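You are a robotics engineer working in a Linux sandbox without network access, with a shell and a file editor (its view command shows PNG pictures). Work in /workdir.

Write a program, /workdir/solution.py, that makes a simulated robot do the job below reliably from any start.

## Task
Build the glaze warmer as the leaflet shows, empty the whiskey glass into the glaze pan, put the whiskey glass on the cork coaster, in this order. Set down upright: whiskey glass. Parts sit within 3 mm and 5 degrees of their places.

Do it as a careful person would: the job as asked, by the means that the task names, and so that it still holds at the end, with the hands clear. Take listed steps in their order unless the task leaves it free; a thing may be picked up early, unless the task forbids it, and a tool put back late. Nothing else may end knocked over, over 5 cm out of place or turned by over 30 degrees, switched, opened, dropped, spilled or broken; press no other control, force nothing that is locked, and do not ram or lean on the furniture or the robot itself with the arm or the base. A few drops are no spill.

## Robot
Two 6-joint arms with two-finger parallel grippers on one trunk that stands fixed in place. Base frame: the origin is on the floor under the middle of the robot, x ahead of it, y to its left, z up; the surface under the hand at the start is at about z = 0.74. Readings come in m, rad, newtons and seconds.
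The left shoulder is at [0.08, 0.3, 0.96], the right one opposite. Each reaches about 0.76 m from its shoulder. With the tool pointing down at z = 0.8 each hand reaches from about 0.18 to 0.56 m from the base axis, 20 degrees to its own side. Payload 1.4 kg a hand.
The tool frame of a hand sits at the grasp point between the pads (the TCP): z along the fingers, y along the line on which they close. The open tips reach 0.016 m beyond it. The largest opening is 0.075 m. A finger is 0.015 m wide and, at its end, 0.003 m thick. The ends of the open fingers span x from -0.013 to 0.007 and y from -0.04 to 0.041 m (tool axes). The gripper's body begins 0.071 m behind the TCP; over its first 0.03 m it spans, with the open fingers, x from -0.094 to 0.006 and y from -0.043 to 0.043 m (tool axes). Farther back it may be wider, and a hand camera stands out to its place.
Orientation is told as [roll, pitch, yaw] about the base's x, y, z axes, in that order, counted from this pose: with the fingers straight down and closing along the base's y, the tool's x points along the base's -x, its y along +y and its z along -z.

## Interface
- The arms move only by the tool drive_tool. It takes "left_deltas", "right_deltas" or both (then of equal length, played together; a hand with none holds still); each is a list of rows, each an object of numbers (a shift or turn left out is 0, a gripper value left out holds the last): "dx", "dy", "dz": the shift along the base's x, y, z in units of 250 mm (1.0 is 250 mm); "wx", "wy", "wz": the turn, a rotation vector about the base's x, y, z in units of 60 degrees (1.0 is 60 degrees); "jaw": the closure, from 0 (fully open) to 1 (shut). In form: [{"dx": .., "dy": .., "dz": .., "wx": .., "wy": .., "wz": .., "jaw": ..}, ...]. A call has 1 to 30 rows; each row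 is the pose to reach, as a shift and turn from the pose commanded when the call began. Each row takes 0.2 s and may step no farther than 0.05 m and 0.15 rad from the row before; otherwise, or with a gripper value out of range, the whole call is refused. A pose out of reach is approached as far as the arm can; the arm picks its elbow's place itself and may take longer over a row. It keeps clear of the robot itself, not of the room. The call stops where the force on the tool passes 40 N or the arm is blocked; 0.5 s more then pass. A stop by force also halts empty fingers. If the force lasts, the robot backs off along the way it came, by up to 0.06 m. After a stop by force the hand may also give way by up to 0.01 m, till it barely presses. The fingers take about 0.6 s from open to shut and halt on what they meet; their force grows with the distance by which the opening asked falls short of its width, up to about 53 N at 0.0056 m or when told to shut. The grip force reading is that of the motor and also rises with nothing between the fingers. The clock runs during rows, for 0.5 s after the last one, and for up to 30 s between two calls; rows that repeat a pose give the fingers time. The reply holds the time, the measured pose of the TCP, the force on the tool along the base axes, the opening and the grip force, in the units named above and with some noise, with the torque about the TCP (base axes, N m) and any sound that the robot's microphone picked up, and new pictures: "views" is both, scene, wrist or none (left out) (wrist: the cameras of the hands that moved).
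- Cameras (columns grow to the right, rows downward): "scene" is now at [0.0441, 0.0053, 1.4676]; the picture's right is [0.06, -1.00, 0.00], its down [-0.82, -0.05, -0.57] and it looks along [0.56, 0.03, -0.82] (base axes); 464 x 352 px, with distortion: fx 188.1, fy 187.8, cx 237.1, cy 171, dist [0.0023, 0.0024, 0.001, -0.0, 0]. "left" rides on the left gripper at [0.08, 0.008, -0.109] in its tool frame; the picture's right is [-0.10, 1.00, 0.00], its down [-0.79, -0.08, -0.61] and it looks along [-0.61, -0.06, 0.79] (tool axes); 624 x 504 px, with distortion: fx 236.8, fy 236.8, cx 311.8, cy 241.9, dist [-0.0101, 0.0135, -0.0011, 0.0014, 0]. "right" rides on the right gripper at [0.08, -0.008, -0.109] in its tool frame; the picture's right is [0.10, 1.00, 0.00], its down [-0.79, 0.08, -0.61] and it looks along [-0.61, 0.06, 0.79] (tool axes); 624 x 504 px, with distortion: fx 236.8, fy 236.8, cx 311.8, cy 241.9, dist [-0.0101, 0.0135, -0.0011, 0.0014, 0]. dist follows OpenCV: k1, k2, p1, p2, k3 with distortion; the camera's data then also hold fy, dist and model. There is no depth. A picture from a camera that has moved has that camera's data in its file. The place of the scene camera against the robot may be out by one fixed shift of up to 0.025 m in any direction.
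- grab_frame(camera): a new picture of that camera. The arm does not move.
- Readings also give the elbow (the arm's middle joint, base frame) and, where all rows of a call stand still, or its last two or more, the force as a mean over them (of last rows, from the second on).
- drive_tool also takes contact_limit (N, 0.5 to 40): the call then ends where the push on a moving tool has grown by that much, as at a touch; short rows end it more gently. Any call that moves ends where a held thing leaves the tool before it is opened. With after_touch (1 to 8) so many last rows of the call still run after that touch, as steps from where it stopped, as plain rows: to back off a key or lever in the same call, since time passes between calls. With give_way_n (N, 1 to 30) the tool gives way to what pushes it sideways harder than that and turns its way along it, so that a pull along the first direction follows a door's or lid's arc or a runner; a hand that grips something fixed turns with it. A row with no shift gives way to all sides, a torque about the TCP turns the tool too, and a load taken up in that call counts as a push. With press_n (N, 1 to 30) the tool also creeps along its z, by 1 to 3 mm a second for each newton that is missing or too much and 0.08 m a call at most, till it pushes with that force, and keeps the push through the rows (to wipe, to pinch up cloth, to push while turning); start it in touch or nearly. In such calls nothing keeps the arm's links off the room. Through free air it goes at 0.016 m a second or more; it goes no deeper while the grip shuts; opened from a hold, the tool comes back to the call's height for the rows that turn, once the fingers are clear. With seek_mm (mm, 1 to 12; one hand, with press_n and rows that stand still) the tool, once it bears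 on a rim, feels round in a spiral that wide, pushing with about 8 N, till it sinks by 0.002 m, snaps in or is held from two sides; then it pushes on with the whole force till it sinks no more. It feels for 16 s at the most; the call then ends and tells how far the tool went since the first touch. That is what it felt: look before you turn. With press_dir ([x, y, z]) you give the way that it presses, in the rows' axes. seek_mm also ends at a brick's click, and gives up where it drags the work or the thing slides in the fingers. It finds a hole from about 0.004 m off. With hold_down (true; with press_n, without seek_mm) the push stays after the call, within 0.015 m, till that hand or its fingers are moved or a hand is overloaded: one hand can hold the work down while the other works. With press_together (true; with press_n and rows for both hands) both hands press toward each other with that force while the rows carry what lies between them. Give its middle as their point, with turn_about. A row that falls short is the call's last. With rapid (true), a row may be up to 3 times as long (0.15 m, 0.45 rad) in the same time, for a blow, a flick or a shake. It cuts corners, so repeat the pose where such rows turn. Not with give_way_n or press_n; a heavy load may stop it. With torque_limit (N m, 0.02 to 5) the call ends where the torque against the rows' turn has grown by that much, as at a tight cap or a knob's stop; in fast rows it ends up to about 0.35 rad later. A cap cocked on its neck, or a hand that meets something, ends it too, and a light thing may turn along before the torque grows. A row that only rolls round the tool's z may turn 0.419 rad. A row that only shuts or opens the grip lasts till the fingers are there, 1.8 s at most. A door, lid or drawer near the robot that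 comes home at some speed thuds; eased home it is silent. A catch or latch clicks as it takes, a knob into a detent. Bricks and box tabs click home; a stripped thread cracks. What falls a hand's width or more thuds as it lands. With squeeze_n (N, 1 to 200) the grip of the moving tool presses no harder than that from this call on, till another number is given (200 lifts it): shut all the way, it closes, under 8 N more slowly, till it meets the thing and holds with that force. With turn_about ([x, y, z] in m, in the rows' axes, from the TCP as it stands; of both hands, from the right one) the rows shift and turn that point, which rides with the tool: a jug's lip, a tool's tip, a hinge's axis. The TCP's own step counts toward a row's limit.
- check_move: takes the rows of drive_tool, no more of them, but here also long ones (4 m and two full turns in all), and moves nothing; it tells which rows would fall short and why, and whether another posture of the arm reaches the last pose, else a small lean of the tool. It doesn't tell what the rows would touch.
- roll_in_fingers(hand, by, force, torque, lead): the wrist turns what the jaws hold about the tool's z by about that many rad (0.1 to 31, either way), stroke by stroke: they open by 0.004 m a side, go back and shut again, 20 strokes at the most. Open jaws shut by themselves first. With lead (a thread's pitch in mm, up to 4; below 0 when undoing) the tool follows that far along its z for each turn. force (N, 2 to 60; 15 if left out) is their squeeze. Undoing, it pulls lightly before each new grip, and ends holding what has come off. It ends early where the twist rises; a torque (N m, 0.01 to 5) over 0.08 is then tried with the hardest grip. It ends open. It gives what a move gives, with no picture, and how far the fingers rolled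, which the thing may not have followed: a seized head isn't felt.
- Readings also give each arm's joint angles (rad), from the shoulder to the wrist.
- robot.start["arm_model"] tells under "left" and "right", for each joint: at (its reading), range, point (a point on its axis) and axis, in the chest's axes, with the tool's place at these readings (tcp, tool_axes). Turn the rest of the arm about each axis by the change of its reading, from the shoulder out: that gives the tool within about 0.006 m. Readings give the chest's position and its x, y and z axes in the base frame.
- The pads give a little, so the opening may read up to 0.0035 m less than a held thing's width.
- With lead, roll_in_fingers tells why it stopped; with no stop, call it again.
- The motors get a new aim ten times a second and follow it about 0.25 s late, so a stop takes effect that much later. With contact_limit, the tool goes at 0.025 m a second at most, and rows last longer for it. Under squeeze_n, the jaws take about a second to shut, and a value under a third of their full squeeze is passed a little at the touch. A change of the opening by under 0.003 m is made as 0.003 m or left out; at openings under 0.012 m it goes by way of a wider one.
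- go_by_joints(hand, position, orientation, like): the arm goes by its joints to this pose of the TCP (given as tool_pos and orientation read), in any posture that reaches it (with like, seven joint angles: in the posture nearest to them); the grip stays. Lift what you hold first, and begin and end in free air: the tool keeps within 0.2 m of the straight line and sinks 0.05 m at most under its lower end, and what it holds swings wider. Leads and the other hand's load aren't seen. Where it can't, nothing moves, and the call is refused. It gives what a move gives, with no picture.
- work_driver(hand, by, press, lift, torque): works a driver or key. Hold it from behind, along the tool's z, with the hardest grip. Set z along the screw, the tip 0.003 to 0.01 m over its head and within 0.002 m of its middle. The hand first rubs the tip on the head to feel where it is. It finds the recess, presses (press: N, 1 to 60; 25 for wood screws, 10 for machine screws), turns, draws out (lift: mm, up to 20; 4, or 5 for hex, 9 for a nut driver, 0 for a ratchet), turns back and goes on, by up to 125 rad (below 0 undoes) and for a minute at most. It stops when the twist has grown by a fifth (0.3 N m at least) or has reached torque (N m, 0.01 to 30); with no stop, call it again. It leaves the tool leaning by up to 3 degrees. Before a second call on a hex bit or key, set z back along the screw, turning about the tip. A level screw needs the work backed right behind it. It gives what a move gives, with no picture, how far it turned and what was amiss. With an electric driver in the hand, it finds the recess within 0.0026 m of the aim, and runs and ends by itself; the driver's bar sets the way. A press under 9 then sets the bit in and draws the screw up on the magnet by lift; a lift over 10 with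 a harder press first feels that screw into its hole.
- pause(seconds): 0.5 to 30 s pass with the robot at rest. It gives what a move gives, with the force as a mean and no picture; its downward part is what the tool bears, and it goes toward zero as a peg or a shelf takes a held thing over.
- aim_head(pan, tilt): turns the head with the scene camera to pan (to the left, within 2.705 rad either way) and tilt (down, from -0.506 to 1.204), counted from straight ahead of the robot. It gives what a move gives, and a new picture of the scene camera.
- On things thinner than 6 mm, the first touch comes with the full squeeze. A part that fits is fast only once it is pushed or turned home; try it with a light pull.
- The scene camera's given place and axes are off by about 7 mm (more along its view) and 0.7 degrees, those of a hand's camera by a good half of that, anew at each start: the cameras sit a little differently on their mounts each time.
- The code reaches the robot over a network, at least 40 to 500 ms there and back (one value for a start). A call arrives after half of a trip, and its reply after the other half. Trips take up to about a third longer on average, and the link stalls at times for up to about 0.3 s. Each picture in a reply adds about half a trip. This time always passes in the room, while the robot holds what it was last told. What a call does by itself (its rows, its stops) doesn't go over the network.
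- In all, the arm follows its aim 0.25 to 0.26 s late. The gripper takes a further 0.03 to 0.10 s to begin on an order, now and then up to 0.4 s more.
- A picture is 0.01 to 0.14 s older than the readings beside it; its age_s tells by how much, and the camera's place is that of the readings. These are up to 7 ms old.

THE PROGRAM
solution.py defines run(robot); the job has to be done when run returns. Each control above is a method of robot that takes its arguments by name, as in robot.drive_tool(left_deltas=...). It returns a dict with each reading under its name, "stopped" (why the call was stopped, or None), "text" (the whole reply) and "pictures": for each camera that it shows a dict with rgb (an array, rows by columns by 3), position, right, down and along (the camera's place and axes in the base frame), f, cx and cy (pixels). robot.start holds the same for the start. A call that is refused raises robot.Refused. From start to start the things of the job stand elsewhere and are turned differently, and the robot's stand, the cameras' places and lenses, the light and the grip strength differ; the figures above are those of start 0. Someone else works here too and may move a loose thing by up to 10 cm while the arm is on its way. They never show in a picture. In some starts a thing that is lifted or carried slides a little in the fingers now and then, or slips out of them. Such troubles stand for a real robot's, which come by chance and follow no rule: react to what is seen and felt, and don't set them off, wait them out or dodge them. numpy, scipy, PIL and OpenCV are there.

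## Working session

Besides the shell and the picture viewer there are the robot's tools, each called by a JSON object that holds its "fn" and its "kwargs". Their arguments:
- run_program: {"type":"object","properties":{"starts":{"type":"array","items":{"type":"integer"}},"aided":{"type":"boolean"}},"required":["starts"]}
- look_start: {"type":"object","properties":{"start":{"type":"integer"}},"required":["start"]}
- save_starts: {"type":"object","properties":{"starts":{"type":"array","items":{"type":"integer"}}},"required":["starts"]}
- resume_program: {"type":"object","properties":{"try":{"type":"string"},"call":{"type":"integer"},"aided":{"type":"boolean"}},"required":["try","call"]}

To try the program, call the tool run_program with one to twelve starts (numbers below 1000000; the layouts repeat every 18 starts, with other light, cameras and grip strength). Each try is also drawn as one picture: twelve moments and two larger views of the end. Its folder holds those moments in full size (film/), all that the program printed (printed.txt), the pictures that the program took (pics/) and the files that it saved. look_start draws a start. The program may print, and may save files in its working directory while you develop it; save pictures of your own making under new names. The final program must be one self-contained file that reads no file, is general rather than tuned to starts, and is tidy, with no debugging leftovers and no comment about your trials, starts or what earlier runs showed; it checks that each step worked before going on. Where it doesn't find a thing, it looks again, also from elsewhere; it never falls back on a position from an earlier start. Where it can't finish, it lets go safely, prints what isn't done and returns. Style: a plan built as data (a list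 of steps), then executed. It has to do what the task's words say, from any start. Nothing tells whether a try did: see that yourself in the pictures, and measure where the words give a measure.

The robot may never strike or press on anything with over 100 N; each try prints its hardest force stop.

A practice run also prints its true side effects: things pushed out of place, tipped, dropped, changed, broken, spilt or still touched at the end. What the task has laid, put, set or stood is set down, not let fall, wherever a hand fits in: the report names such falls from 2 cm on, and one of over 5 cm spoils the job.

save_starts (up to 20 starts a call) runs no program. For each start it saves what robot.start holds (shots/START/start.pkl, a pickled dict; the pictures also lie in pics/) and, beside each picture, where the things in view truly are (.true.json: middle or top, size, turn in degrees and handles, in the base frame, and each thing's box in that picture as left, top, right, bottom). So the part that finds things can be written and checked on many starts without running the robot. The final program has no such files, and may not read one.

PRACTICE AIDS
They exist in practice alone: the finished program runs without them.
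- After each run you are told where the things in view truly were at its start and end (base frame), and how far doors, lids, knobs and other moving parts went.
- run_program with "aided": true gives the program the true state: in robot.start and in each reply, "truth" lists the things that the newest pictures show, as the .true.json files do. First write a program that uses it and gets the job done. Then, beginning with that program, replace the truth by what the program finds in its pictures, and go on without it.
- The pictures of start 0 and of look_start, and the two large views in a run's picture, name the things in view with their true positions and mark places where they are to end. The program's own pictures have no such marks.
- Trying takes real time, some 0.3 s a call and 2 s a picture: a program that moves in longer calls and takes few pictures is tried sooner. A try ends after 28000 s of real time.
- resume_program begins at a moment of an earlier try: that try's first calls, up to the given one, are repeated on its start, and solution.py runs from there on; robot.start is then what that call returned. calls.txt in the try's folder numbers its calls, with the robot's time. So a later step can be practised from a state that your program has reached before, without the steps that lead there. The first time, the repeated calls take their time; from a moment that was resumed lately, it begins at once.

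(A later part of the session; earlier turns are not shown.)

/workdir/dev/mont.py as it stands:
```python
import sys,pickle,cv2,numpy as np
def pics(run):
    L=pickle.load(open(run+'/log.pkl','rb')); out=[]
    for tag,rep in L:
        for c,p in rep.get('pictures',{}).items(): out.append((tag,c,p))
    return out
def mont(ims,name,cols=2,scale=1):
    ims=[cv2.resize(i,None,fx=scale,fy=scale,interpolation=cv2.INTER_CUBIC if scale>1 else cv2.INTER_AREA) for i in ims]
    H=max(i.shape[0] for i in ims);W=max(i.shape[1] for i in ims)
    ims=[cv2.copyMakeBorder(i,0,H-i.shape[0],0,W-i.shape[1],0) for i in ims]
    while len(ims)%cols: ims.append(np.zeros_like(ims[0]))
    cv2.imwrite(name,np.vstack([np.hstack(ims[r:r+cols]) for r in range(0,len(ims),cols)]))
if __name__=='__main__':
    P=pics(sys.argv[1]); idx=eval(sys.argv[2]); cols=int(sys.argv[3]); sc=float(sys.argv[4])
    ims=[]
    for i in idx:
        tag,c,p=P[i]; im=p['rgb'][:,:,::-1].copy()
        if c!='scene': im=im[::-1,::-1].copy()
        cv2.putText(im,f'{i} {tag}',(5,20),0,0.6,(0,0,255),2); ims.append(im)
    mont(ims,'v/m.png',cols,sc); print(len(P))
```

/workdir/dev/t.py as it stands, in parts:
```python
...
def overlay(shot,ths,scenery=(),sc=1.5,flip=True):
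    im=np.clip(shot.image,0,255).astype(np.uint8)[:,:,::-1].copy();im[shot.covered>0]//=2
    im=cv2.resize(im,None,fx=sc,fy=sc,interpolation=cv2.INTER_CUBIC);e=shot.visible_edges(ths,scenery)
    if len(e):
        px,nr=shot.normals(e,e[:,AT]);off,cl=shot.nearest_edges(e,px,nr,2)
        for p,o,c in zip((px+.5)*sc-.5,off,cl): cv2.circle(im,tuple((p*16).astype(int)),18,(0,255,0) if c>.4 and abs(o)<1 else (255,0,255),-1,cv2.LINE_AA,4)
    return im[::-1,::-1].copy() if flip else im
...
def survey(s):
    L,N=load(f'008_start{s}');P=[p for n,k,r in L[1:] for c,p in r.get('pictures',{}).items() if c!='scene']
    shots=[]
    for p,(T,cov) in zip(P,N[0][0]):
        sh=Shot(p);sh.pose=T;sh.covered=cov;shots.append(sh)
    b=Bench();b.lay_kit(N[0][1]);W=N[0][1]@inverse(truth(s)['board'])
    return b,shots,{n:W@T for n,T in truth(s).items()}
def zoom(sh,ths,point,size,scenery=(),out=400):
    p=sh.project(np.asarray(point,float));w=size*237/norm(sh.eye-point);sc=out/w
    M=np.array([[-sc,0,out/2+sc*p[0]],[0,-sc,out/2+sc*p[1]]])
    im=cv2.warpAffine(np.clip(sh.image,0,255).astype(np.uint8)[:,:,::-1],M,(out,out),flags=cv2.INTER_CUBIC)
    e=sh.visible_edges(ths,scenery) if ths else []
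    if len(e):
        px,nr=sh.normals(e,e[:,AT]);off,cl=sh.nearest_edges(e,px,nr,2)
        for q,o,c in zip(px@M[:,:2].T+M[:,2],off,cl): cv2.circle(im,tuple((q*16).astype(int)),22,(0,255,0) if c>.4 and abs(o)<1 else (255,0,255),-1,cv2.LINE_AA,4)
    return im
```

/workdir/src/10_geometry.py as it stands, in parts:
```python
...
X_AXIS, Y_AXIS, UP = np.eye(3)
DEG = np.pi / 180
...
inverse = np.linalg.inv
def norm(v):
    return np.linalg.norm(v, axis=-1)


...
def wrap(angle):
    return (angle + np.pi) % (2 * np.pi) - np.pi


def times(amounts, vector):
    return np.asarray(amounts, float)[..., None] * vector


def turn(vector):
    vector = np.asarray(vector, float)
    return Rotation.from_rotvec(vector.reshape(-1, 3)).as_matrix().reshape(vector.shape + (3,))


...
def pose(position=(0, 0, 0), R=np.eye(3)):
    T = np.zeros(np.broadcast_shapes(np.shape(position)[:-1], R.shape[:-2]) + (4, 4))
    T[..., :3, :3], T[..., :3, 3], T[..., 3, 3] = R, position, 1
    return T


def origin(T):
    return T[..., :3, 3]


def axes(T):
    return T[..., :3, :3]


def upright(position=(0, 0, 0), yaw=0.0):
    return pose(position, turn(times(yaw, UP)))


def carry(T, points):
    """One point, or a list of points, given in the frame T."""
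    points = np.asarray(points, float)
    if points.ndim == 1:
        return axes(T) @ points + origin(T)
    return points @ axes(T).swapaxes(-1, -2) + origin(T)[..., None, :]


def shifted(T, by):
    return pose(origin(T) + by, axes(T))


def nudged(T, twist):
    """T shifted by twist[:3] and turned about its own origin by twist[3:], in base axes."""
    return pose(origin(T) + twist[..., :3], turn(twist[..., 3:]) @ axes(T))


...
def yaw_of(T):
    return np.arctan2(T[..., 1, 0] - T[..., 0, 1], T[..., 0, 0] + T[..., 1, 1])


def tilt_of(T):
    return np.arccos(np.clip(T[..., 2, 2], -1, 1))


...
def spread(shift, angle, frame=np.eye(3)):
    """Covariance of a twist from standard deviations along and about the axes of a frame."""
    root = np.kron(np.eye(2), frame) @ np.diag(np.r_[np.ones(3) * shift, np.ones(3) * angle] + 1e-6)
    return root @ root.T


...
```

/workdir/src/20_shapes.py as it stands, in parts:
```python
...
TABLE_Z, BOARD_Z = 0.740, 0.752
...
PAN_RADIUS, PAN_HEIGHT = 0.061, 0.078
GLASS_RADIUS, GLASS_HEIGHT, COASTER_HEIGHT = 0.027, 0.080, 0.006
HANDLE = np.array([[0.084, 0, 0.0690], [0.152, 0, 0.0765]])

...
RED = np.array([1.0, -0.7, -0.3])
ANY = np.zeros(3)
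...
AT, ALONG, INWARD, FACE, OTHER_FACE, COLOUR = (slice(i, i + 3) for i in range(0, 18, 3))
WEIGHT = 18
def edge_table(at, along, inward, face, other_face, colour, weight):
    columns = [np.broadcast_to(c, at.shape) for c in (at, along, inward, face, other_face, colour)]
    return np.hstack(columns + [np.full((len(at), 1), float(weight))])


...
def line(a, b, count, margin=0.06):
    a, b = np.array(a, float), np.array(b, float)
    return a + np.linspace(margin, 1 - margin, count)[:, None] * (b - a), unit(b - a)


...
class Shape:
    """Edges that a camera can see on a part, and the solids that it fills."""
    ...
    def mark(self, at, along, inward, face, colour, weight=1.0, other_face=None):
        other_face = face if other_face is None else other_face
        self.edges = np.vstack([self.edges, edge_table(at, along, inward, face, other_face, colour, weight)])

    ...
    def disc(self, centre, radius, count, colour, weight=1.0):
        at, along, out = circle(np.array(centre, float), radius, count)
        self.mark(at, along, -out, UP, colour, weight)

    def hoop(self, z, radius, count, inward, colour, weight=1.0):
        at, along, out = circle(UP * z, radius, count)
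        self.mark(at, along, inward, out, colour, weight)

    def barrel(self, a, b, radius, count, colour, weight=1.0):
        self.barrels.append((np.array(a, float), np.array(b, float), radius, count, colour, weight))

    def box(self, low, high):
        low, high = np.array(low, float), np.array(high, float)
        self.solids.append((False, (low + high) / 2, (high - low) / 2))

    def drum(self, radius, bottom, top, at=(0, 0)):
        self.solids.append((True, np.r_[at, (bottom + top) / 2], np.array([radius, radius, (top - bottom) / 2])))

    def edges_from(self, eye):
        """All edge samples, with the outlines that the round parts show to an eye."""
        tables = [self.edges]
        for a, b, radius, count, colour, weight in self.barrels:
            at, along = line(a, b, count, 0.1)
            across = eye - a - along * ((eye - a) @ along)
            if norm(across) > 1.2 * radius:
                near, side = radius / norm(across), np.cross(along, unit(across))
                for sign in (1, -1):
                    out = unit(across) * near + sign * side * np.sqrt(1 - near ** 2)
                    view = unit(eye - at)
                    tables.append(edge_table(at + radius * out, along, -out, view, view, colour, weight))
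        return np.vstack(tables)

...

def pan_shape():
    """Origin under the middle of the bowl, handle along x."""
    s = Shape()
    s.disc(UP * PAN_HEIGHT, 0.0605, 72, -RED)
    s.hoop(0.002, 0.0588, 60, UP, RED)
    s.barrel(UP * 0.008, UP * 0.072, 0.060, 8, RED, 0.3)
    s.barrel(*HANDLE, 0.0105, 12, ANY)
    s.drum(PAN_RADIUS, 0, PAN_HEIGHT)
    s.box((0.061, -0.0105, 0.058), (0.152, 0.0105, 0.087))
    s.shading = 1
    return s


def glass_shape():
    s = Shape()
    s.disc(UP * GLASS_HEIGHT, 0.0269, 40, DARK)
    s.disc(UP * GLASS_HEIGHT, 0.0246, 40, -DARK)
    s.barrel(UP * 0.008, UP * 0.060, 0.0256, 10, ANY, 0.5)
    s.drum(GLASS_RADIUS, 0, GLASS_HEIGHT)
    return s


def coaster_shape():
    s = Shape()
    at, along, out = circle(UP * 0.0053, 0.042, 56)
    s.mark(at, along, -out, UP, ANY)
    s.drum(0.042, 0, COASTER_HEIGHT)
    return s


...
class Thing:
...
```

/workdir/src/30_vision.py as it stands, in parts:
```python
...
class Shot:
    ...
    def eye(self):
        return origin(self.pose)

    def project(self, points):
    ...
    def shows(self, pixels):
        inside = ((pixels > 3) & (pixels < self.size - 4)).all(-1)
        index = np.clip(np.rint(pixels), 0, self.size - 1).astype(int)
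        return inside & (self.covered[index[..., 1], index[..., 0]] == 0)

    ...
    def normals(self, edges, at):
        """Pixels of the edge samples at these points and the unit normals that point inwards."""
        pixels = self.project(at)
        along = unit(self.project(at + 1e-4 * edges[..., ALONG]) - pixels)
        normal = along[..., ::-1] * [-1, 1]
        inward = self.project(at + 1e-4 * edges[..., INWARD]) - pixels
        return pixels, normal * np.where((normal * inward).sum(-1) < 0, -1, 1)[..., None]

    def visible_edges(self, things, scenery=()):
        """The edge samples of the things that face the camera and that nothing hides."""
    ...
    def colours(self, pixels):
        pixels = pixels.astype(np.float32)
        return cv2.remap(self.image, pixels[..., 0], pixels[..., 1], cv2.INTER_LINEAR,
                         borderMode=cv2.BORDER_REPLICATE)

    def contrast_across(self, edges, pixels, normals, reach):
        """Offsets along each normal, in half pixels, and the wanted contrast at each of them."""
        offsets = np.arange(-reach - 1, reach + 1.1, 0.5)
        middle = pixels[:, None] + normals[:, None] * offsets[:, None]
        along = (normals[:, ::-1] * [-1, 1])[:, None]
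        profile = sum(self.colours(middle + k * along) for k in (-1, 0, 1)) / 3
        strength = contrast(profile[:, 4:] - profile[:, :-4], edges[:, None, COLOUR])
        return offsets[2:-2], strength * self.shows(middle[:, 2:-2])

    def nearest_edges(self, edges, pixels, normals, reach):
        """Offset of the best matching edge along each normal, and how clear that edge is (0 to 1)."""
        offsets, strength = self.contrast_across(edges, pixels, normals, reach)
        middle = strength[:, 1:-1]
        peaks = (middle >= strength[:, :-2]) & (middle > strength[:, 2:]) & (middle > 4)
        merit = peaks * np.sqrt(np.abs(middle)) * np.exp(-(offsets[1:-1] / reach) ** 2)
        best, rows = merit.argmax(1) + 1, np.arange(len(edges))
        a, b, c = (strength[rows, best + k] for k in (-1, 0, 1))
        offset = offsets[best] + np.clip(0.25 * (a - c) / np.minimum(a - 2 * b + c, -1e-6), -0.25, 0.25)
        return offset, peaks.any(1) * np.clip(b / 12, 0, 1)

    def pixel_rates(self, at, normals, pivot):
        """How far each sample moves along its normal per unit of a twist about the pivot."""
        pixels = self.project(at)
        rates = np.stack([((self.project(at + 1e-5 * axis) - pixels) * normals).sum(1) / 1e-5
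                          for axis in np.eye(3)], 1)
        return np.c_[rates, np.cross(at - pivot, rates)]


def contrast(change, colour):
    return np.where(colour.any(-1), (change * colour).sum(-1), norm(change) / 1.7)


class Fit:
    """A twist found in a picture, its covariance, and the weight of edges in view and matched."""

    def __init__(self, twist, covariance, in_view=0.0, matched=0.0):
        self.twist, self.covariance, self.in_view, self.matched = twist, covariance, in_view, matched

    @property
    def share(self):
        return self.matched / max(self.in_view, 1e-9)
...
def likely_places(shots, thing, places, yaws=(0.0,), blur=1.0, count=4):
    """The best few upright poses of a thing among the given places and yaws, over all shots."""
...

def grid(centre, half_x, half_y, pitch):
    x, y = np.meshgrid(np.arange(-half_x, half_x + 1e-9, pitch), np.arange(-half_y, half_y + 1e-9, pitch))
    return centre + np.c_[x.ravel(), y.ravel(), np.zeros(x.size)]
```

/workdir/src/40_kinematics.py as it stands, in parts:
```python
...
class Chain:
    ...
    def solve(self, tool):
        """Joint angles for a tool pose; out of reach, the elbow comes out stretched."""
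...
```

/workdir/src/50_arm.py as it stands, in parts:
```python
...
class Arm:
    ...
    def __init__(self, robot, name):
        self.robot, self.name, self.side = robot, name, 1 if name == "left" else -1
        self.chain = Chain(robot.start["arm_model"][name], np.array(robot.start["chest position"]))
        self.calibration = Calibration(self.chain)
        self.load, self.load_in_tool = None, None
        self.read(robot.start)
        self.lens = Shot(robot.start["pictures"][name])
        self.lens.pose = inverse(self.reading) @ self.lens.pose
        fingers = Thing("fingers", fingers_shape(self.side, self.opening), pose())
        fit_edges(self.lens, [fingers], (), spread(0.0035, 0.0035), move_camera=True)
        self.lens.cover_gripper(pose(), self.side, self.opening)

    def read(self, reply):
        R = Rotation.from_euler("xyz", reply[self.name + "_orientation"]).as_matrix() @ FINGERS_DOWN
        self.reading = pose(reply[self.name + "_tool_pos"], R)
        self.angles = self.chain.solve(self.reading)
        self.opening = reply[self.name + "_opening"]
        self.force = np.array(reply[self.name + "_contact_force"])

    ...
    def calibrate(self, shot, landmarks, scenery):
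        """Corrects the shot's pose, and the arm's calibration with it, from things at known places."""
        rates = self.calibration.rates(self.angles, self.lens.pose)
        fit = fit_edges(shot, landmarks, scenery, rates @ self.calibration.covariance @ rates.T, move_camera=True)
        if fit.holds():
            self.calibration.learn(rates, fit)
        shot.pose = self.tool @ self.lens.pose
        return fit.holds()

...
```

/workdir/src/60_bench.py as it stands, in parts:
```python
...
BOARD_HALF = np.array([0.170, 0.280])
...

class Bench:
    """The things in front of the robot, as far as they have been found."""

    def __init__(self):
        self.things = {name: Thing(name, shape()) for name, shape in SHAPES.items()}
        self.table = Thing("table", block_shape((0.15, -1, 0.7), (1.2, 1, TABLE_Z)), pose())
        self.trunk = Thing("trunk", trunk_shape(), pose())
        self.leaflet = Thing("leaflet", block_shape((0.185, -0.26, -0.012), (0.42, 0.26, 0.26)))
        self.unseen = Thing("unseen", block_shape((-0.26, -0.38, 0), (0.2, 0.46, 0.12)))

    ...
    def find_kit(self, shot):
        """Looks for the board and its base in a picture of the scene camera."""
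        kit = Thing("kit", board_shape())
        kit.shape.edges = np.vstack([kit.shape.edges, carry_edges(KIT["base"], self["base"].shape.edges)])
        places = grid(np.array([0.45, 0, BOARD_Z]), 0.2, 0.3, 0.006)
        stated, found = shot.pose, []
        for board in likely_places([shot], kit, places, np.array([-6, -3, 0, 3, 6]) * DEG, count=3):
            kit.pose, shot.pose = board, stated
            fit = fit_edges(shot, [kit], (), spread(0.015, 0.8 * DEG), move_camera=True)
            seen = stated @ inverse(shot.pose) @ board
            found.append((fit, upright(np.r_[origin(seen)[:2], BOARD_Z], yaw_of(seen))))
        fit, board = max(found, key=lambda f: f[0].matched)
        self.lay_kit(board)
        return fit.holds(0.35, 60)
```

View /workdir/v/m.png

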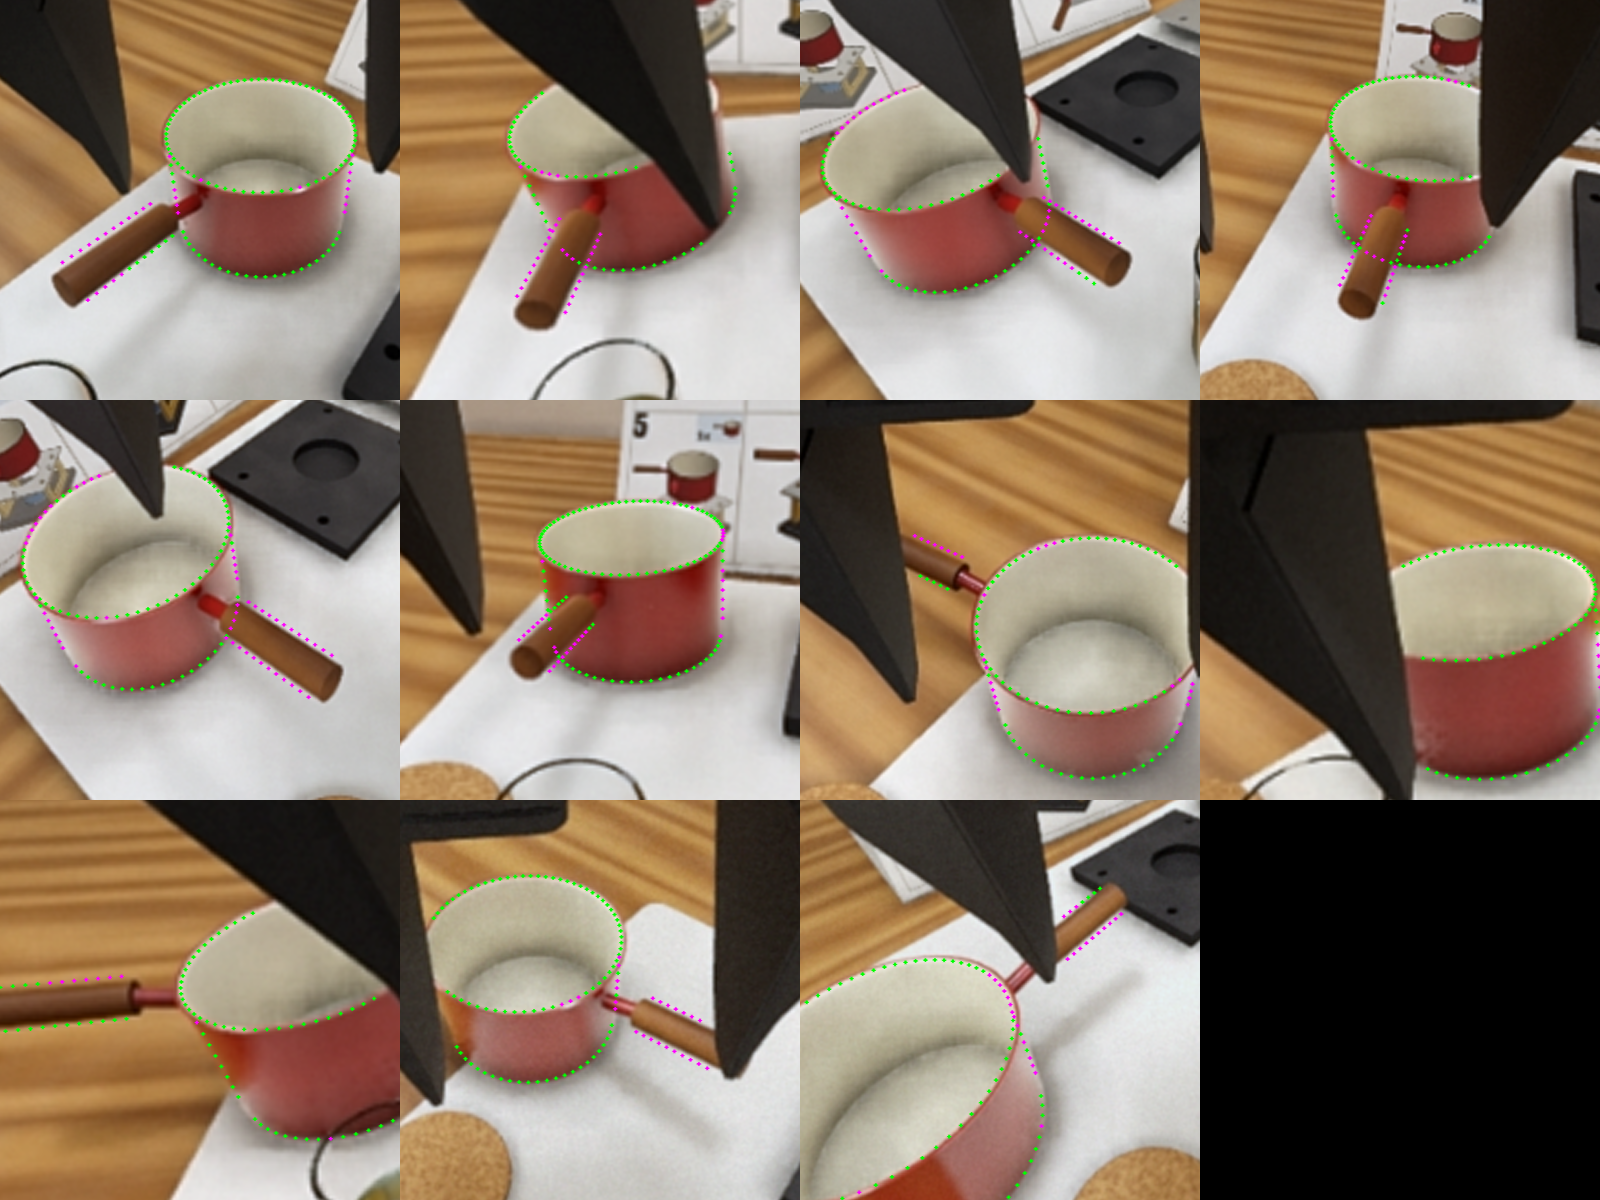

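```bash
cd /workdir; export OMP_NUM_THREADS=1 OPENBLAS_NUM_THREADS=1; cat > dev/b5.py <<'E'
exec(open('/workdir/dev/t.py').read())
from scipy.optimize import minimize
D=[]
for s in (8,1,6,3,7,11,12,14,17):
    b,shots,T=survey(s)
    for sh in shots[:3]: D.append((sh,T))
def score(n,a,b,r,col=ANY):
    s=Shape();s.barrel(a,b,r,12,col);tot=0
    for sh,T in D:
        e=sh.visible_edges([Thing('x',s,T[n])])
        if len(e):
            px,nr=sh.normals(e,e[:,AT]);off,st=sh.contrast_across(e,px,nr,1);tot+=np.clip(st[:,len(off)//2],0,90).sum()
    return tot
r=minimize(lambda p:-score('pan',(.084,0,p[0]/1e3),(.152,0,p[1]/1e3),p[2]/1e3),[69,76,8.5],method='Nelder-Mead',options=dict(xatol=.05,fatol=5,initial_simplex=[[69,76,8.5],[68,76,8.5],[69,75,8.5],[69,76,9]]));print(r.x,r.fun)
for z0,z1 in((.005,.025),(.025,.05),(.05,.072)):
    print(z0,'pan',[int(score('pan',UP*z0,UP*z1,r/1e3,RED)) for r in range(56,64)]);print(z0,'glass',[int(score('glass',UP*z0,UP*z1,r/1e3)) for r in range(21,29)])
ims=[]
for sh,T in D[:18]:
    if sh.shows(sh.project(origin(T['glass'])+UP*.03)): ims.append(zoom(sh,[Thing('g',glass_shape(),T['glass'])],origin(T['glass'])+UP*.04,.13,out=320))
mont(ims[:10],'v/m.png',5,1)
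E
python3 dev/b5.py
```

```text
[68.0781 76.7386  8.7837] -30874.82402086258
0.005 pan [4632, 4953, 4970, 4619, 4136, 3500, 2537, 1676]
0.005 glass [13159, 13497, 16095, 22345, 24332, 19304, 8509, 4453]
0.025 pan [4951, 5611, 6163, 6247, 5757, 4891, 3954, 2666]
0.025 glass [13239, 15464, 18094, 24451, 31102, 25700, 13463, 4762]
0.05 pan [826, 1179, 1700, 2527, 3784, 4900, 5082, 4717]
0.05 glass [16321, 20068, 23239, 23303, 28160, 28283, 20300, 6676]
```

View /workdir/v/m.png

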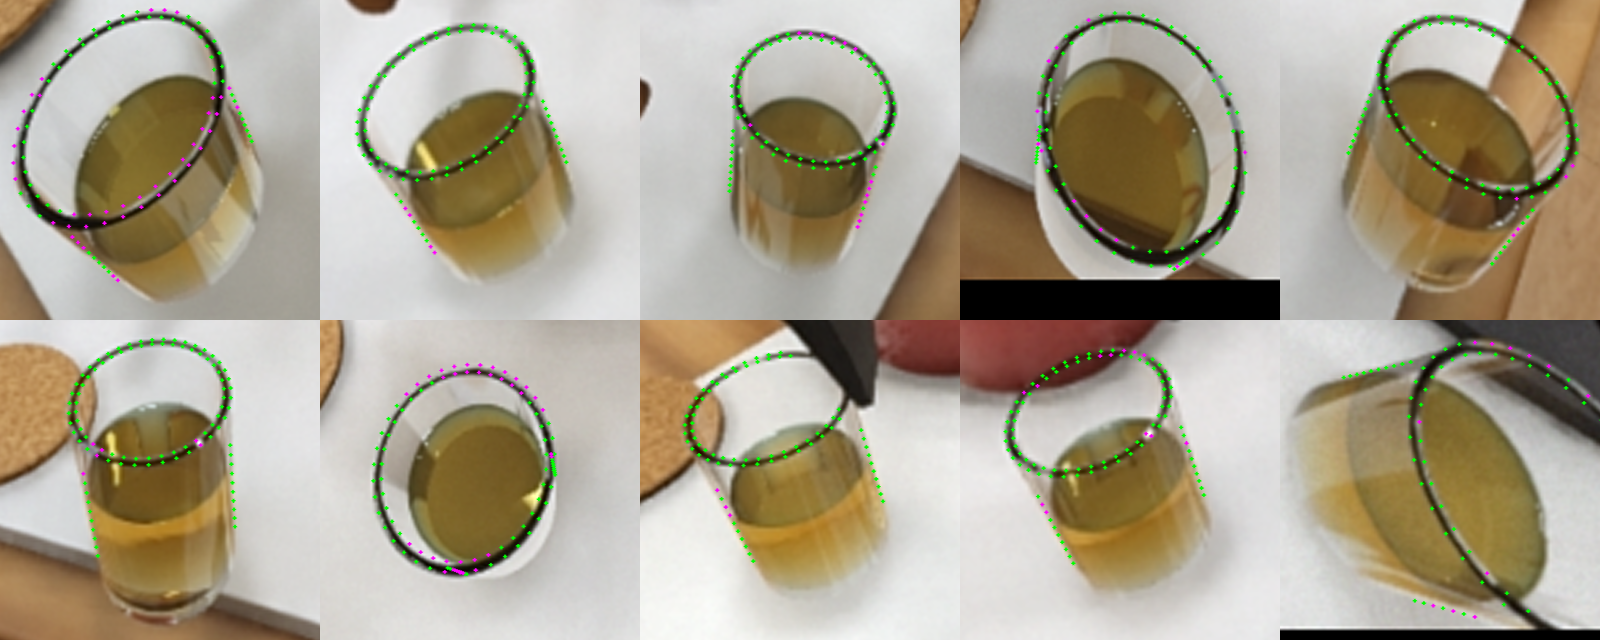

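```bash
cd /workdir; export OMP_NUM_THREADS=1 OPENBLAS_NUM_THREADS=1; python3 - <<'E'
p='/workdir/src/20_shapes.py';s=open(p).read()
s=s.replace("HANDLE = np.array([[0.084, 0, 0.0690], [0.152, 0, 0.0765]])","HANDLE = np.array([[0.084, 0, 0.0681], [0.152, 0, 0.0767]])")
s=s.replace('''    def barrel(self, a, b, radius, count, colour, weight=1.0):
        self.barrels.append((np.array(a, float), np.array(b, float), radius, count, colour, weight))
''','''    def barrel(self, a, b, radius, count, colour, weight=1.0, flare=0.0):
        self.barrels.append((np.array(a, float), np.array(b, float), radius, count, colour, weight, flare))
''')
s=s.replace('''        for a, b, radius, count, colour, weight in self.barrels:
            at, along = line(a, b, count, 0.1)
''','''        for a, b, radius, count, colour, weight, flare in self.barrels:
            at, along = line(a, b, count, 0.1)
            radii = radius + flare * np.linspace(0.1, 0.9, count)
''')
s=s.replace("edge_table(at + radius * out, along,","edge_table(at + times(radii, out), along,")
a=s.index("def pan_shape");b=s.index("def glass_shape")
s=s[:a]+'''def bowl_shape():
    s = Shape()
    s.disc(UP * PAN_HEIGHT, 0.0605, 72, -RED)
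    s.hoop(0.002, 0.0588, 60, UP, RED)
    s.barrel(UP * 0.008, UP * 0.072, 0.0577, 8, RED, 0.3, flare=0.0035)
    s.drum(PAN_RADIUS, 0, PAN_HEIGHT)
    s.shading = 1
    return s


def pan_shape():
    """Origin under the middle of the bowl, handle along x."""
    s = bowl_shape()
    s.barrel(*HANDLE, 0.0088, 14, ANY)
    s.barrel((0.063, 0, 0.0654), HANDLE[0], 0.0045, 4, RED)
    s.box((0.061, -0.009, 0.059), (0.152, 0.009, 0.086))
    return s


'''+s[b:]
s=s.replace("s.barrel(UP * 0.008, UP * 0.060, 0.0256, 10, ANY, 0.5)","s.barrel(UP * 0.008, UP * 0.060, 0.0245, 10, ANY, 0.5, flare=0.0012)")
s=s.replace('''    s.mark(at, along, -out, UP, ANY)
    s.drum(0.042''','''    s.mark(at, along, -out, UP, ANY)
    s.drum(0.042''')
open(p,'w').write(s)

p='/workdir/src/30_vision.py';s=open(p).read()
a=s.index("    def contrast_across");b=s.index("def grid(")
s=s[:a]+'''    def contrast_across(self, edges, pixels, normals, reach):
        """The wanted contrast at each half pixel along each normal, from -reach to reach."""
        middle = pixels[:, None] + normals[:, None] * np.arange(-reach - 1, reach + 1.1, 0.5)[:, None]
        along = (normals[:, ::-1] * [-1, 1])[:, None]
        profile = sum(self.colours(middle + k * along) for k in (-1, 0, 1)) / 3
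        return contrast(profile[:, 4:] - profile[:, :-4], edges[:, None, COLOUR]) * self.shows(middle[:, 2:-2])

    def pixel_rates(self, at, normals, pivot):
        """How far each sample moves along its normal per unit of a twist about the pivot."""
        moves = self.project(at[:, None] + 1e-5 * np.eye(3)) - self.project(at)[:, None]
        rates = (moves * normals[:, None]).sum(-1) / 1e-5
        return np.c_[rates, np.cross(at - pivot, rates)]


def contrast(change, colour):
    return np.where(colour.any(-1), (change * colour).sum(-1), norm(change) / 1.7)


def nearest_edges(strength, reach):
    """Offset of the best matching edge along each normal, and how clear that edge is (0 to 1)."""
    offsets, middle = np.arange(-reach, reach + 0.1, 0.5), strength[:, 1:-1]
    peaks = (middle >= strength[:, :-2]) & (middle > strength[:, 2:]) & (middle > 4)
    merit = peaks * np.sqrt(np.abs(middle)) * np.exp(-(offsets[1:-1] / reach) ** 2)
    best, rows = merit.argmax(1) + 1, np.arange(len(strength))
    a, b, c = (strength[rows, best + k] for k in (-1, 0, 1))
    offset = offsets[best] + np.clip(0.25 * (a - c) / np.minimum(a - 2 * b + c, -1e-6), -0.25, 0.25)
    return offset, peaks.any(1) * np.clip(b / 12, 0, 1)


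class Fit:
    """A twist found in pictures, its covariance, and the weight of edges in view and matched."""

    def __init__(self, twist, covariance, in_view=0.0, matched=0.0):
        self.twist, self.covariance, self.in_view, self.matched = twist, covariance, in_view, matched

    @property
    def share(self):
        return self.matched / max(self.in_view, 1e-9)

    @property
    def merit(self):
        return 1.3 * self.matched - 0.3 * self.in_view

    def holds(self, share=0.5, matched=15):
        return self.share >= share and self.matched >= matched


def fit_edges(mover, shots, things, scenery, prior):
    """Moves one thing, or the camera of one shot, until the edges lie on those in the pictures."""
    start, sign = mover.pose, -1 if isinstance(mover, Shot) else 1
    stiffness = np.linalg.inv(prior)

    def sample(twist, reach):
        mover.pose = nudged(start, twist)
        parts = [(np.zeros(0), np.zeros((0, 6)), np.zeros((0, 4 * reach + 1)))]
        for shot in shots:
            edges = shot.visible_edges(things, scenery)
            if len(edges):
                pixels, normals = shot.normals(edges, edges[:, AT])
                parts.append((edges[:, WEIGHT], sign * shot.pixel_rates(edges[:, AT], normals, origin(mover.pose)),
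                              shot.contrast_across(edges, pixels, normals, reach)))
        return [np.concatenate(column) for column in zip(*parts)]

    def refine(twist):
        result = Fit(twist, prior)
        for reach in (4, 3, 2, 2):
            worth, rates, strength = sample(twist, reach)
            if len(worth) < 6:
                return Fit(twist, prior)
            offset, clarity = nearest_edges(strength, reach)
            step = np.zeros(6)
            for _ in range(4):
                weight = worth * clarity / (1 + ((offset - rates @ step) * 3 / reach) ** 2) ** 2
                information = rates.T @ (rates * weight[:, None]) + stiffness
                step = np.linalg.solve(information, rates.T @ (weight * offset) - stiffness @ twist)
            twist = twist + step
            close = np.exp(-((offset - rates @ step) / 1.1) ** 4) * clarity
            result = Fit(twist, np.linalg.inv(information), worth.sum(), close @ worth)
        return result

    fits = [refine(twist) for twist in likely_twists(sample, prior)]
    best = max(fits, key=lambda fit: fit.merit - 0.5 * fit.twist @ stiffness @ fit.twist)
    mover.pose = nudged(start, best.twist)
    return best


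def likely_twists(sample, prior):
    """Starting points for a fit: draws from the prior, narrowed round by round to the best ones."""
    root = np.linalg.cholesky(prior)
    rates = (sample(np.zeros(6), 1)[1] @ root).astype(np.float32)
    if len(rates) < 6:
        return [np.zeros(6)]
    wander = float(np.sqrt(np.mean((rates ** 2).sum(1))))
    reach = int(np.clip(4 * wander, 6, 90))
    worth, _, strength = sample(np.zeros(6), reach)
    merit = (np.sqrt(np.clip(strength / 40, 0, 1)) * worth[:, None]).astype(np.float32)
    rng = np.random.default_rng(0)
    draws, width = rng.normal(0, 1.3, (2500, 6)), 0.35
    while True:
        blurred = cv2.GaussianBlur(merit, (0, 1), max(1.0, 2 * width * wander))
        index = np.clip(2 * (draws @ rates.T + reach) + 0.5, 0, 4 * reach).astype(int)
        score = blurred[np.arange(len(worth)), index].sum(1) - 0.15 * (draws ** 2).sum(1)
        draws = draws[np.argsort(-score)]
        if width * wander < 0.5:
            break
        draws = np.repeat(draws[:100], 15, axis=0) + rng.normal(0, 0.8 * width, (1500, 6))
        width *= 0.65
    picks = []
    for draw in draws[:400]:
        if len(picks) < 3 and all(np.sqrt(np.mean((rates @ (draw - p)) ** 2)) > 1.2 for p in picks):
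            picks.append(draw)
    return [root @ draw for draw in picks] + [np.zeros(6)]


def edge_votes(shot, thing, places, R, blur):
    """For a thing turned by R at each of the places: the contrast on its edges, and their weight."""
    votes, weights = np.zeros(len(places)), np.zeros(len(places))
    group = np.unique(np.floor(places[:, :2] / 0.06), axis=0, return_inverse=True)[1].ravel()
    for members in (np.flatnonzero(group == g) for g in range(group.max() + 1)):
        middle = places[members].mean(0)
        edges = shot.visible_edges([Thing(thing.name, thing.shape, pose(middle, R))])
        edges = edges[::1 + len(edges) // 70 * (len(members) > 1)]
        if len(edges):
            normals = blur * shot.normals(edges, edges[:, AT])[1]
            pixels = shot.project(edges[:, AT] + (places[members] - middle)[:, None])
            across, along = (shot.colours(pixels + step) - shot.colours(pixels - step)
                             for step in (normals, normals[:, ::-1] * [-1, 1]))
            strength = contrast(across, edges[:, COLOUR]) - 0.5 * np.abs(contrast(along, edges[:, COLOUR]))
            weight = edges[:, WEIGHT] * shot.shows(pixels)
            votes[members] = (np.clip(strength / 25, 0, 1) * weight).sum(1)
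            weights[members] = weight.sum(1)
    return votes, weights


def likely_poses(shots, thing, places, turns, count, blur=1.5):
    """The best few poses of a thing, well apart, among the given places and turns."""
    votes, weights = np.hstack([np.sum([edge_votes(shot, thing, places, R, blur) for shot in shots], axis=0)
                                for R in turns])
    score = votes / (weights + 0.3 * weights.max() + 1e-9)
    poses = pose(places, turns[:, None]).reshape(-1, 4, 4)
    found = []
    for _ in range(count):
        found.append(poses[score.argmax()])
        score[norm(origin(poses) - origin(found[-1])) < 0.02] = -1
    return found


def spins(degrees):
    return turn(times(np.array(degrees) * DEG, UP))


'''+s[b:]
open(p,'w').write(s)

p='/workdir/src/50_arm.py';s=open(p).read()
s=s.replace("fit_edges(self.lens, [fingers], (), spread(0.0035, 0.0035), move_camera=True)","fit_edges(self.lens, [self.lens], [fingers], (), spread(0.0035, 0.0035))")
s=s.replace("fit_edges(shot, landmarks, scenery, rates @ self.calibration.covariance @ rates.T, move_camera=True)","fit_edges(shot, [shot], landmarks, scenery, rates @ self.calibration.covariance @ rates.T)")
open(p,'w').write(s)
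p='/workdir/src/60_bench.py';s=open(p).read()
s=s.replace("likely_places([shot], kit, places, np.array([-6, -3, 0, 3, 6]) * DEG, count=3)","likely_poses([shot], kit, places, spins([-6, -3, 0, 3, 6]), 3, blur=1.0)")
s=s.replace("fit_edges(shot, [kit], (), spread(0.015, 0.8 * DEG), move_camera=True)","fit_edges(shot, [shot], [kit], (), spread(0.015, 0.8 * DEG))")
s=s.replace('''class Bench:
''','''# Radius of the foot of each round thing.
FEET = {"can": 0.027, "glass": 0.024, "coaster": 0.042, "pan": 0.051}


class Bench:
''')
s=s.rstrip()+'''

    def resting_poses(self, guess, foot):
        """How a round foot may rest near a level guess: on the board, on the table, or on both."""
        board = self["board"].pose
        place = carry(inverse(board), origin(guess))[:2]
        side = np.argmax(np.abs(place) - BOARD_HALF)
        beyond, out = abs(place[side]) - BOARD_HALF[side], axes(board)[:, side] * np.sign(place[side])
        poses = [guess] * int(beyond < 0.02) + [shifted(guess, UP * (TABLE_Z - BOARD_Z))] * int(beyond > foot - 0.02)
        if -0.02 < beyond < foot + 0.01:
            slope = (BOARD_Z - TABLE_Z) / (foot + max(beyond, 0))
            poses.append(nudged(guess, np.r_[-UP * slope * max(beyond, 0), np.cross(UP, out) * slope]))
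        return poses

    def refit(self, thing, shots, shift=0.004, rise=0.001, tilt=0.5 * DEG, spin=2 * DEG):
        """Fits a thing near where it is thought to be."""
        prior = spread([shift, shift, rise], [tilt, tilt, spin], axes(thing.pose))
        return fit_edges(thing, shots, [thing], self.scenery, prior)

    def search(self, thing, shots, places):
        """Looks for a round-footed thing at all of the places; tells whether it was found."""
        probe = Thing(thing.name, bowl_shape() if thing.name == "pan" else thing.shape)
        thing.pose, found = None, []
        for guess in likely_poses(shots, probe, places, spins([0]), 4):
            for probe.pose in self.resting_poses(guess, FEET[thing.name]):
                leaning = tilt_of(probe.pose) > 0.01
                fit = self.refit(probe, shots, *((0.010, 0.002, 2 * DEG) if leaning else (0.005,)), spin=0)
                found.append((fit, probe.pose))
        fit, where = max(found, key=lambda f: f[0].share * f[0].matched)
        if thing.name == "pan":
            where = likely_poses(shots, thing, origin(where)[None], axes(where) @ spins(range(0, 360, 2)), 1)[0]
        thing.pose = where
        fit = self.refit(thing, shots, 0.002)
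        self.debug = [round(f[0].share * f[0].matched) for f in found], fit
        if not fit.holds():
            thing.pose = None
        return fit.holds()


'''
open(p,'w').write(s)
p='/workdir/dev/t.py';s=open(p).read()
s=s.replace("shot.nearest_edges(e,px,nr,2)","nearest_edges(shot.contrast_across(e,px,nr,2),2)").replace("sh.nearest_edges(e,px,nr,2)","nearest_edges(sh.contrast_across(e,px,nr,2),2)")
open(p,'w').write(s)
E
cat > dev/b6.py <<'E'
exec(open('/workdir/dev/t.py').read())
for s in eval(sys.argv[1]):
    b,shots,T=survey(s);shots=[shots[i] for i in eval(sys.argv[2])]
    places=carry(b['board'].pose,grid(np.array([-.03,.03,0]),.24,.36,.003))
    for n in('pan','can','glass','coaster'):
        t=time.time();ok=b.search(b[n],shots,places);l,f=b.debug
        if ok: print(s,n,((b[n].position-origin(T[n]))*1e3).round(1),'tilt',round(tilt_of(b[n].pose)/DEG),'yaw',round(wrap(yaw_of(b[n].pose)-yaw_of(T[n]))/DEG) if n=='pan' else '',l,round(f.share,2),round(time.time()-t,1))
        else: print(s,n,'NOT FOUND',l,round(f.share,2))
E
python3 dev/b6.py "[0,1,3,6,7,8]" "range(6)" > /tmp/a.txt & python3 dev/b6.py "[9,11,12,14,16,17]" "range(6)" >/tmp/b.txt; wait; cat /tmp/a.txt /tmp/b.txt
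```

```text
0 pan [ 1.7 -7.6  1.4] tilt 14 yaw 1 [28, 269, 5, 270, 4, 270, 6, 269] 0.93 5.4
0 can [ 0.4 -0.1  0.4] tilt 0 yaw  [134, 14, 8, 7] 0.76 3.1
0 glass [-0.6 -0.1  0.5] tilt 1 yaw  [211, 13, 4, 21, 5] 0.82 3.1
0 coaster [0.1 0.2 0.7] tilt 0 yaw  [147, 81, 36, 21, 45, 35] 0.83 3.3
1 pan [-1.1  0.2 -0.2] tilt 0 yaw 0 [255, 253, 253, 254] 0.88 4.6
1 can [-0.3  0.2  0.4] tilt 0 yaw  [160, 37, 15, 12, 15, 14, 13, 15] 0.8 3.4
1 glass [ 0.6 -0.2 -0.1] tilt 1 yaw  [269, 7, 23, 7, 15, 12, 13, 6] 0.87 3.6
1 coaster [-0.3 -0.1  0.5] tilt 1 yaw  [128, 22, 33, 48, 21, 37] 0.91 4.0
3 pan [-0.4 -0.7  0.5] tilt 0 yaw 0 [289, 288, 289, 289, 288, 289, 289] 0.89 5.1
3 can [-0.5 -0.3  0.4] tilt 0 yaw  [166, 18, 5, 15, 16, 15] 0.82 3.7
3 glass [0.7 0.6 0.1] tilt 1 yaw  [238, 18, 6, 20, 20, 31, 9] 0.82 4.1
3 coaster [-0.2 -0.2  0.5] tilt 0 yaw  [110, 17, 58, 35, 49, 25, 47] 0.84 3.6
6 pan [-0.1  1.   0.6] tilt 0 yaw 0 [305, 305, 305, 306] 0.93 4.8
6 can [ 0.2 -0.5  1. ] tilt 0 yaw  [134, 10, 3, 13, 11] 0.75 3.4
6 glass [-1.  -1.   0.2] tilt 0 yaw  [211, 26, 12, 20, 8, 18] 0.88 3.9
6 coaster [-0.6 -1.4 -0.2] tilt 1 yaw  [131, 77, 38, 41, 38, 53, 36, 42] 0.87 3.9
7 pan [-0.2  1.7  0.2] tilt 0 yaw 0 [284, 283, 283, 285] 0.88 6.8
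7 can [0.2 0.2 0.4] tilt 0 yaw  [190, 12, 11, 9, 2] 0.79 3.3
7 glass [ 0.3 -0.1 -0.1] tilt 0 yaw  [214, 18, 19, 19, 15, 18, 9, 6] 0.77 4.4
7 coaster [ 0.1 -0.9 -1.8] tilt 2 yaw  [124, 74, 25, 40, 23, 37, 29, 40] 0.83 6.6
8 pan [-1.  -0.1  0.4] tilt 0 yaw 0 [213, 212, 212, 214] 0.89 5.4
8 can [0.4 0.3 0.6] tilt 0 yaw  [153, 23, 9, 19, 14, 6] 0.8 4.3
8 glass [ 0.1 -0.7 -0.1] tilt 0 yaw  [225, 16, 12, 15] 0.91 3.5
8 coaster NOT FOUND [17, 18, 45, 36, 42, 29, 45] 0.44
9 pan [ 1.5 -8.   0.9] tilt 14 yaw 0 [15, 241, 241, 241, 0, 7] 0.93 5.7
9 can [0.2 0.3 0.7] tilt 0 yaw  [158, 15, 17, 10, 9] 0.76 3.7
9 glass [0.3 0.  0.8] tilt 0 yaw  [211, 11, 25, 12, 30, 24] 0.8 3.4
9 coaster [-0.2 -0.7  0.3] tilt 0 yaw  [129, 45, 33, 41, 32, 39, 34, 55] 0.85 4.5
11 pan [-1.4 -0.1  0.4] tilt 1 yaw 0 [179, 179, 178, 2, 2] 0.74 5.5
11 can [ 0.1 -1.   1.5] tilt 0 yaw  [122, 9, 9, 21, 19, 11] 0.72 3.5
11 glass [-0.2 -0.8  1.2] tilt 1 yaw  [114, 20, 14, 17, 15] 0.59 3.3
11 coaster [ 0.2 -1.4  1.6] tilt 0 yaw  [94, 38, 15, 19, 40, 24, 53] 0.74 4.0
12 pan [-1.   0.2  0.1] tilt 0 yaw 0 [293, 293, 292, 293] 0.82 5.9
12 can [0.  0.7 1.2] tilt 0 yaw  [148, 26, 14, 5, 5] 0.77 4.0
12 glass [ 0.1 -0.9  0.1] tilt 0 yaw  [185, 8, 18, 26, 22, 39, 18] 0.82 5.5
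12 coaster [-0.1 -0.6  0.7] tilt 1 yaw  [124, 16, 36, 52, 29, 57] 0.9 4.4
14 pan [0.4 1.6 0.7] tilt 0 yaw 0 [356, 355, 356, 356] 0.91 5.6
14 can [0.  0.  0.4] tilt 0 yaw  [112, 8, 8, 6] 0.81 3.6
14 glass [-0.1 -0.9  0.7] tilt 0 yaw  [129, 10, 21, 22] 0.81 3.8
14 coaster [-0.1 -0.6 -1.1] tilt 1 yaw  [125, 58, 26, 48, 21, 40] 0.88 3.8
16 pan [-0.5 -7.8  2.4] tilt 15 yaw 0 [17, 315, 315, 315, 5, 314] 0.95 6.0
16 can [0.1 0.2 0.9] tilt 1 yaw  [157, 11, 4, 9, 11] 0.72 3.4
16 glass [ 0.  -0.8 -0.3] tilt 1 yaw  [253, 20, 19, 17, 17, 25, 14, 13, 17] 0.84 4.3
16 coaster [-0.1 -0.6 -0.7] tilt 1 yaw  [126, 25, 49, 18, 54, 22, 30] 0.87 3.5
17 pan [-0.8  0.   0.4] tilt 0 yaw 0 [285, 286, 285, 286] 0.93 6.6
17 can [ 0.1 -0.   0.8] tilt 0 yaw  [127, 19, 21, 11, 4] 0.7 5.1
17 glass [ 0.2 -0.4  0.9] tilt 0 yaw  [231, 15, 31, 22, 5, 19] 0.87 4.3
17 coaster [ 1.  -0.5 -0. ] tilt 1 yaw  [176, 26, 35, 23, 35, 38, 43] 0.89 4.4
```

```bash
cd /workdir; export OMP_NUM_THREADS=1 OPENBLAS_NUM_THREADS=1; python3 - <<'E'
p='/workdir/src/30_vision.py';s=open(p).read()
a=s.index("def edge_votes");b=s.index("def grid(")
s=s[:a]+'''def edge_votes(shot, thing, poses, blur):
    """For a thing at poses that are close and turned alike: the contrast on its edges, and their weight."""
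    middle = poses[len(poses) // 2]
    edges = shot.visible_edges([Thing(thing.name, thing.shape, middle)])
    edges = edges[::1 + len(edges) // 70 * (len(poses) > 1)]
    if not len(edges):
        return np.zeros((2, len(poses)))
    normals = blur * shot.normals(edges, edges[:, AT])[1]
    pixels = shot.project(edges[:, AT] + (origin(poses) - origin(middle))[:, None])
    across, along = (contrast(shot.colours(pixels + step) - shot.colours(pixels - step), edges[:, COLOUR])
                     for step in (normals, normals[:, ::-1] * [-1, 1]))
    weight = edges[:, WEIGHT] * shot.shows(pixels)
    return np.array([(np.clip((across - 0.5 * np.abs(along)) / 25, 0, 1) * weight).sum(1), weight.sum(1)])


def likely_poses(shots, thing, poses, count, blur=1.5):
    """The best few of the given poses for a thing, well apart."""
    kinds = np.c_[np.floor(origin(poses) / [0.06, 0.06, 1]), np.round(poses[:, :2, 2] / 0.06),
                  np.round(yaw_of(poses) / DEG)]
    group = np.unique(kinds, axis=0, return_inverse=True)[1].ravel()
    tally = np.zeros((2, len(poses)))
    for members in (group == g for g in range(group.max() + 1)):
        tally[:, members] = sum(edge_votes(shot, thing, poses[members], blur) for shot in shots)
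    score = tally[0] / (tally[1] + 0.3 * tally[1].max() + 1e-9)
    found = []
    for _ in range(count):
        found.append(poses[score.argmax()])
        score[norm(origin(poses) - origin(found[-1])) < 0.02] = -1
    return found


def spun(T, degrees):
    """Poses turned about their own upright axis by each of the angles."""
    return (T[..., None, :, :] @ upright(yaw=np.array(degrees) * DEG)).reshape(-1, 4, 4)


'''+s[b:]
open(p,'w').write(s)
p='/workdir/src/60_bench.py';s=open(p).read()
s=s.replace("likely_poses([shot], kit, places, spins([-6, -3, 0, 3, 6]), 3, blur=1.0)","likely_poses([shot], kit, spun(pose(places), [-6, -3, 0, 3, 6]), 3, blur=1.0)")
a=s.index("    def resting_poses");b=s.index("    def refit")
s=s[:a]+'''    def resting_poses(self, places, foot):
        """How a round foot may rest at places on the board's plane: on it, on the table, or on both."""
        local = carry(inverse(self["board"].pose), places) * [1, 1, 0]
        beyond = np.abs(local[:, :2]) - BOARD_HALF
        out, beyond = np.eye(3)[beyond.argmax(1)] * np.sign(local), beyond.max(1)
        overhang = np.clip(beyond, 0, foot)
        slope = np.arcsin((BOARD_Z - TABLE_Z) / (foot + overhang))
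        leaning = pose(local - times(slope * overhang, UP), turn(times(slope, np.cross(UP, out))))
        return self["board"].pose @ np.concatenate([pose(local[beyond < 0.012]),
                                                    pose(local[beyond > foot - 0.006] + UP * (TABLE_Z - BOARD_Z)),
                                                    leaning[(beyond > -0.015) & (beyond < foot)]])

'''+s[b:]
a=s.index("        for guess in likely_poses(shots, probe");b=s.index("        thing.pose = where")
s=s[:a]+'''        for probe.pose in likely_poses(shots, probe, self.resting_poses(places, FEET[thing.name]), 3):
            tilt = 2 * DEG if tilt_of(probe.pose) > 0.01 else 0.3 * DEG
            found.append((self.refit(probe, shots, tilt=tilt, spin=0), probe.pose))
        fit, where = max(found, key=lambda f: f[0].share * f[0].matched)
        if thing.name == "pan":
            where = likely_poses(shots, thing, spun(where, range(0, 360, 3)), 1)[0]
'''+s[b:]
s=s.replace("fit = self.refit(thing, shots, 0.002)","fit = self.refit(thing, shots, 0.002, tilt=0.2 * DEG)")
open(p,'w').write(s)
E
sed -i 's/.24,.36,.003/.24,.36,.004/' dev/b6.py
python3 dev/b6.py "[0,1,3,6,7,8]" "[0,1,2,3,4]" > /tmp/a.txt & python3 dev/b6.py "[9,11,12,14,16,17]" "[0,1,2,3,4]" >/tmp/b.txt; wait; cat /tmp/a.txt /tmp/b.txt | grep -v ' can \[\| glass \['
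```

```text
0 pan [ 1.6 -7.5  1.4] tilt 14 yaw 1 [261, 261, 261] 0.93 5.1
0 coaster [0.2 0.4 0.5] tilt 0 yaw  [49, 48, 121] 0.82 2.3
1 pan [-1.   0.2 -0.2] tilt 0 yaw 0 [242, 241, 240] 0.88 4.0
1 coaster [-0.3 -0.2  0.5] tilt 0 yaw  [114, 75, 76] 0.9 2.3
3 pan [-0.3 -0.7  0.5] tilt 0 yaw 0 [194, 195, 0] 0.86 3.2
3 coaster [-0.1 -0.5 -0.1] tilt 0 yaw  [78, 51, 49] 0.85 2.3
6 pan [-0.3  0.8  0.9] tilt 0 yaw 0 [220, 221, 220] 0.94 3.4
6 coaster [-0.6 -1.8  0.6] tilt 0 yaw  [109, 50, 45] 0.78 2.1
7 pan [-0.1  1.6  0.1] tilt 0 yaw 0 [223, 221, 222] 0.91 4.4
7 coaster [-0.  -1.1 -0.9] tilt 0 yaw  [93, 56, 49] 0.76 3.6
8 pan [-1.  -0.   0.3] tilt 0 yaw 0 [217, 216, 215] 0.9 5.5
8 coaster [ 305.8 -278.2   12. ] tilt 17 yaw  [50, 47, 55] 0.51 2.3
9 pan [ 1.5 -8.   0.9] tilt 14 yaw 0 [241, 239, 238] 0.93 3.5
9 coaster [ 324.8 -258.3   -1.4] tilt 17 yaw  [69, 60, 61] 0.56 2.7
11 pan [-1.1 -0.3  0.3] tilt 0 yaw 1 [147, 2, 142] 0.72 3.5
11 coaster NOT FOUND [47, 44, 46] 0.45
12 pan [-1.   0.1  0.1] tilt 0 yaw 0 [232, 233, 2] 0.84 4.8
12 coaster [-0.1 -0.4  0.8] tilt 0 yaw  [121, 46, 46] 0.9 2.2
14 pan [0.2 1.5 0.7] tilt 0 yaw 0 [311, 307, 312] 0.9 3.5
14 coaster [-0.  -0.9  0.5] tilt 0 yaw  [103, 55, 56] 0.8 2.2
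16 pan [-0.5 -7.7  2.3] tilt 15 yaw 0 [270, 271, 269] 0.95 3.3
16 coaster [-0.1 -0.6 -0. ] tilt 0 yaw  [108, 28, 47] 0.83 2.3
17 pan [-0.9  0.2  0.4] tilt 0 yaw 0 [263, 263, 262] 0.93 3.5
17 coaster [ 1.  -0.5  0.1] tilt 0 yaw  [126, 49, 29] 0.85 2.3
```

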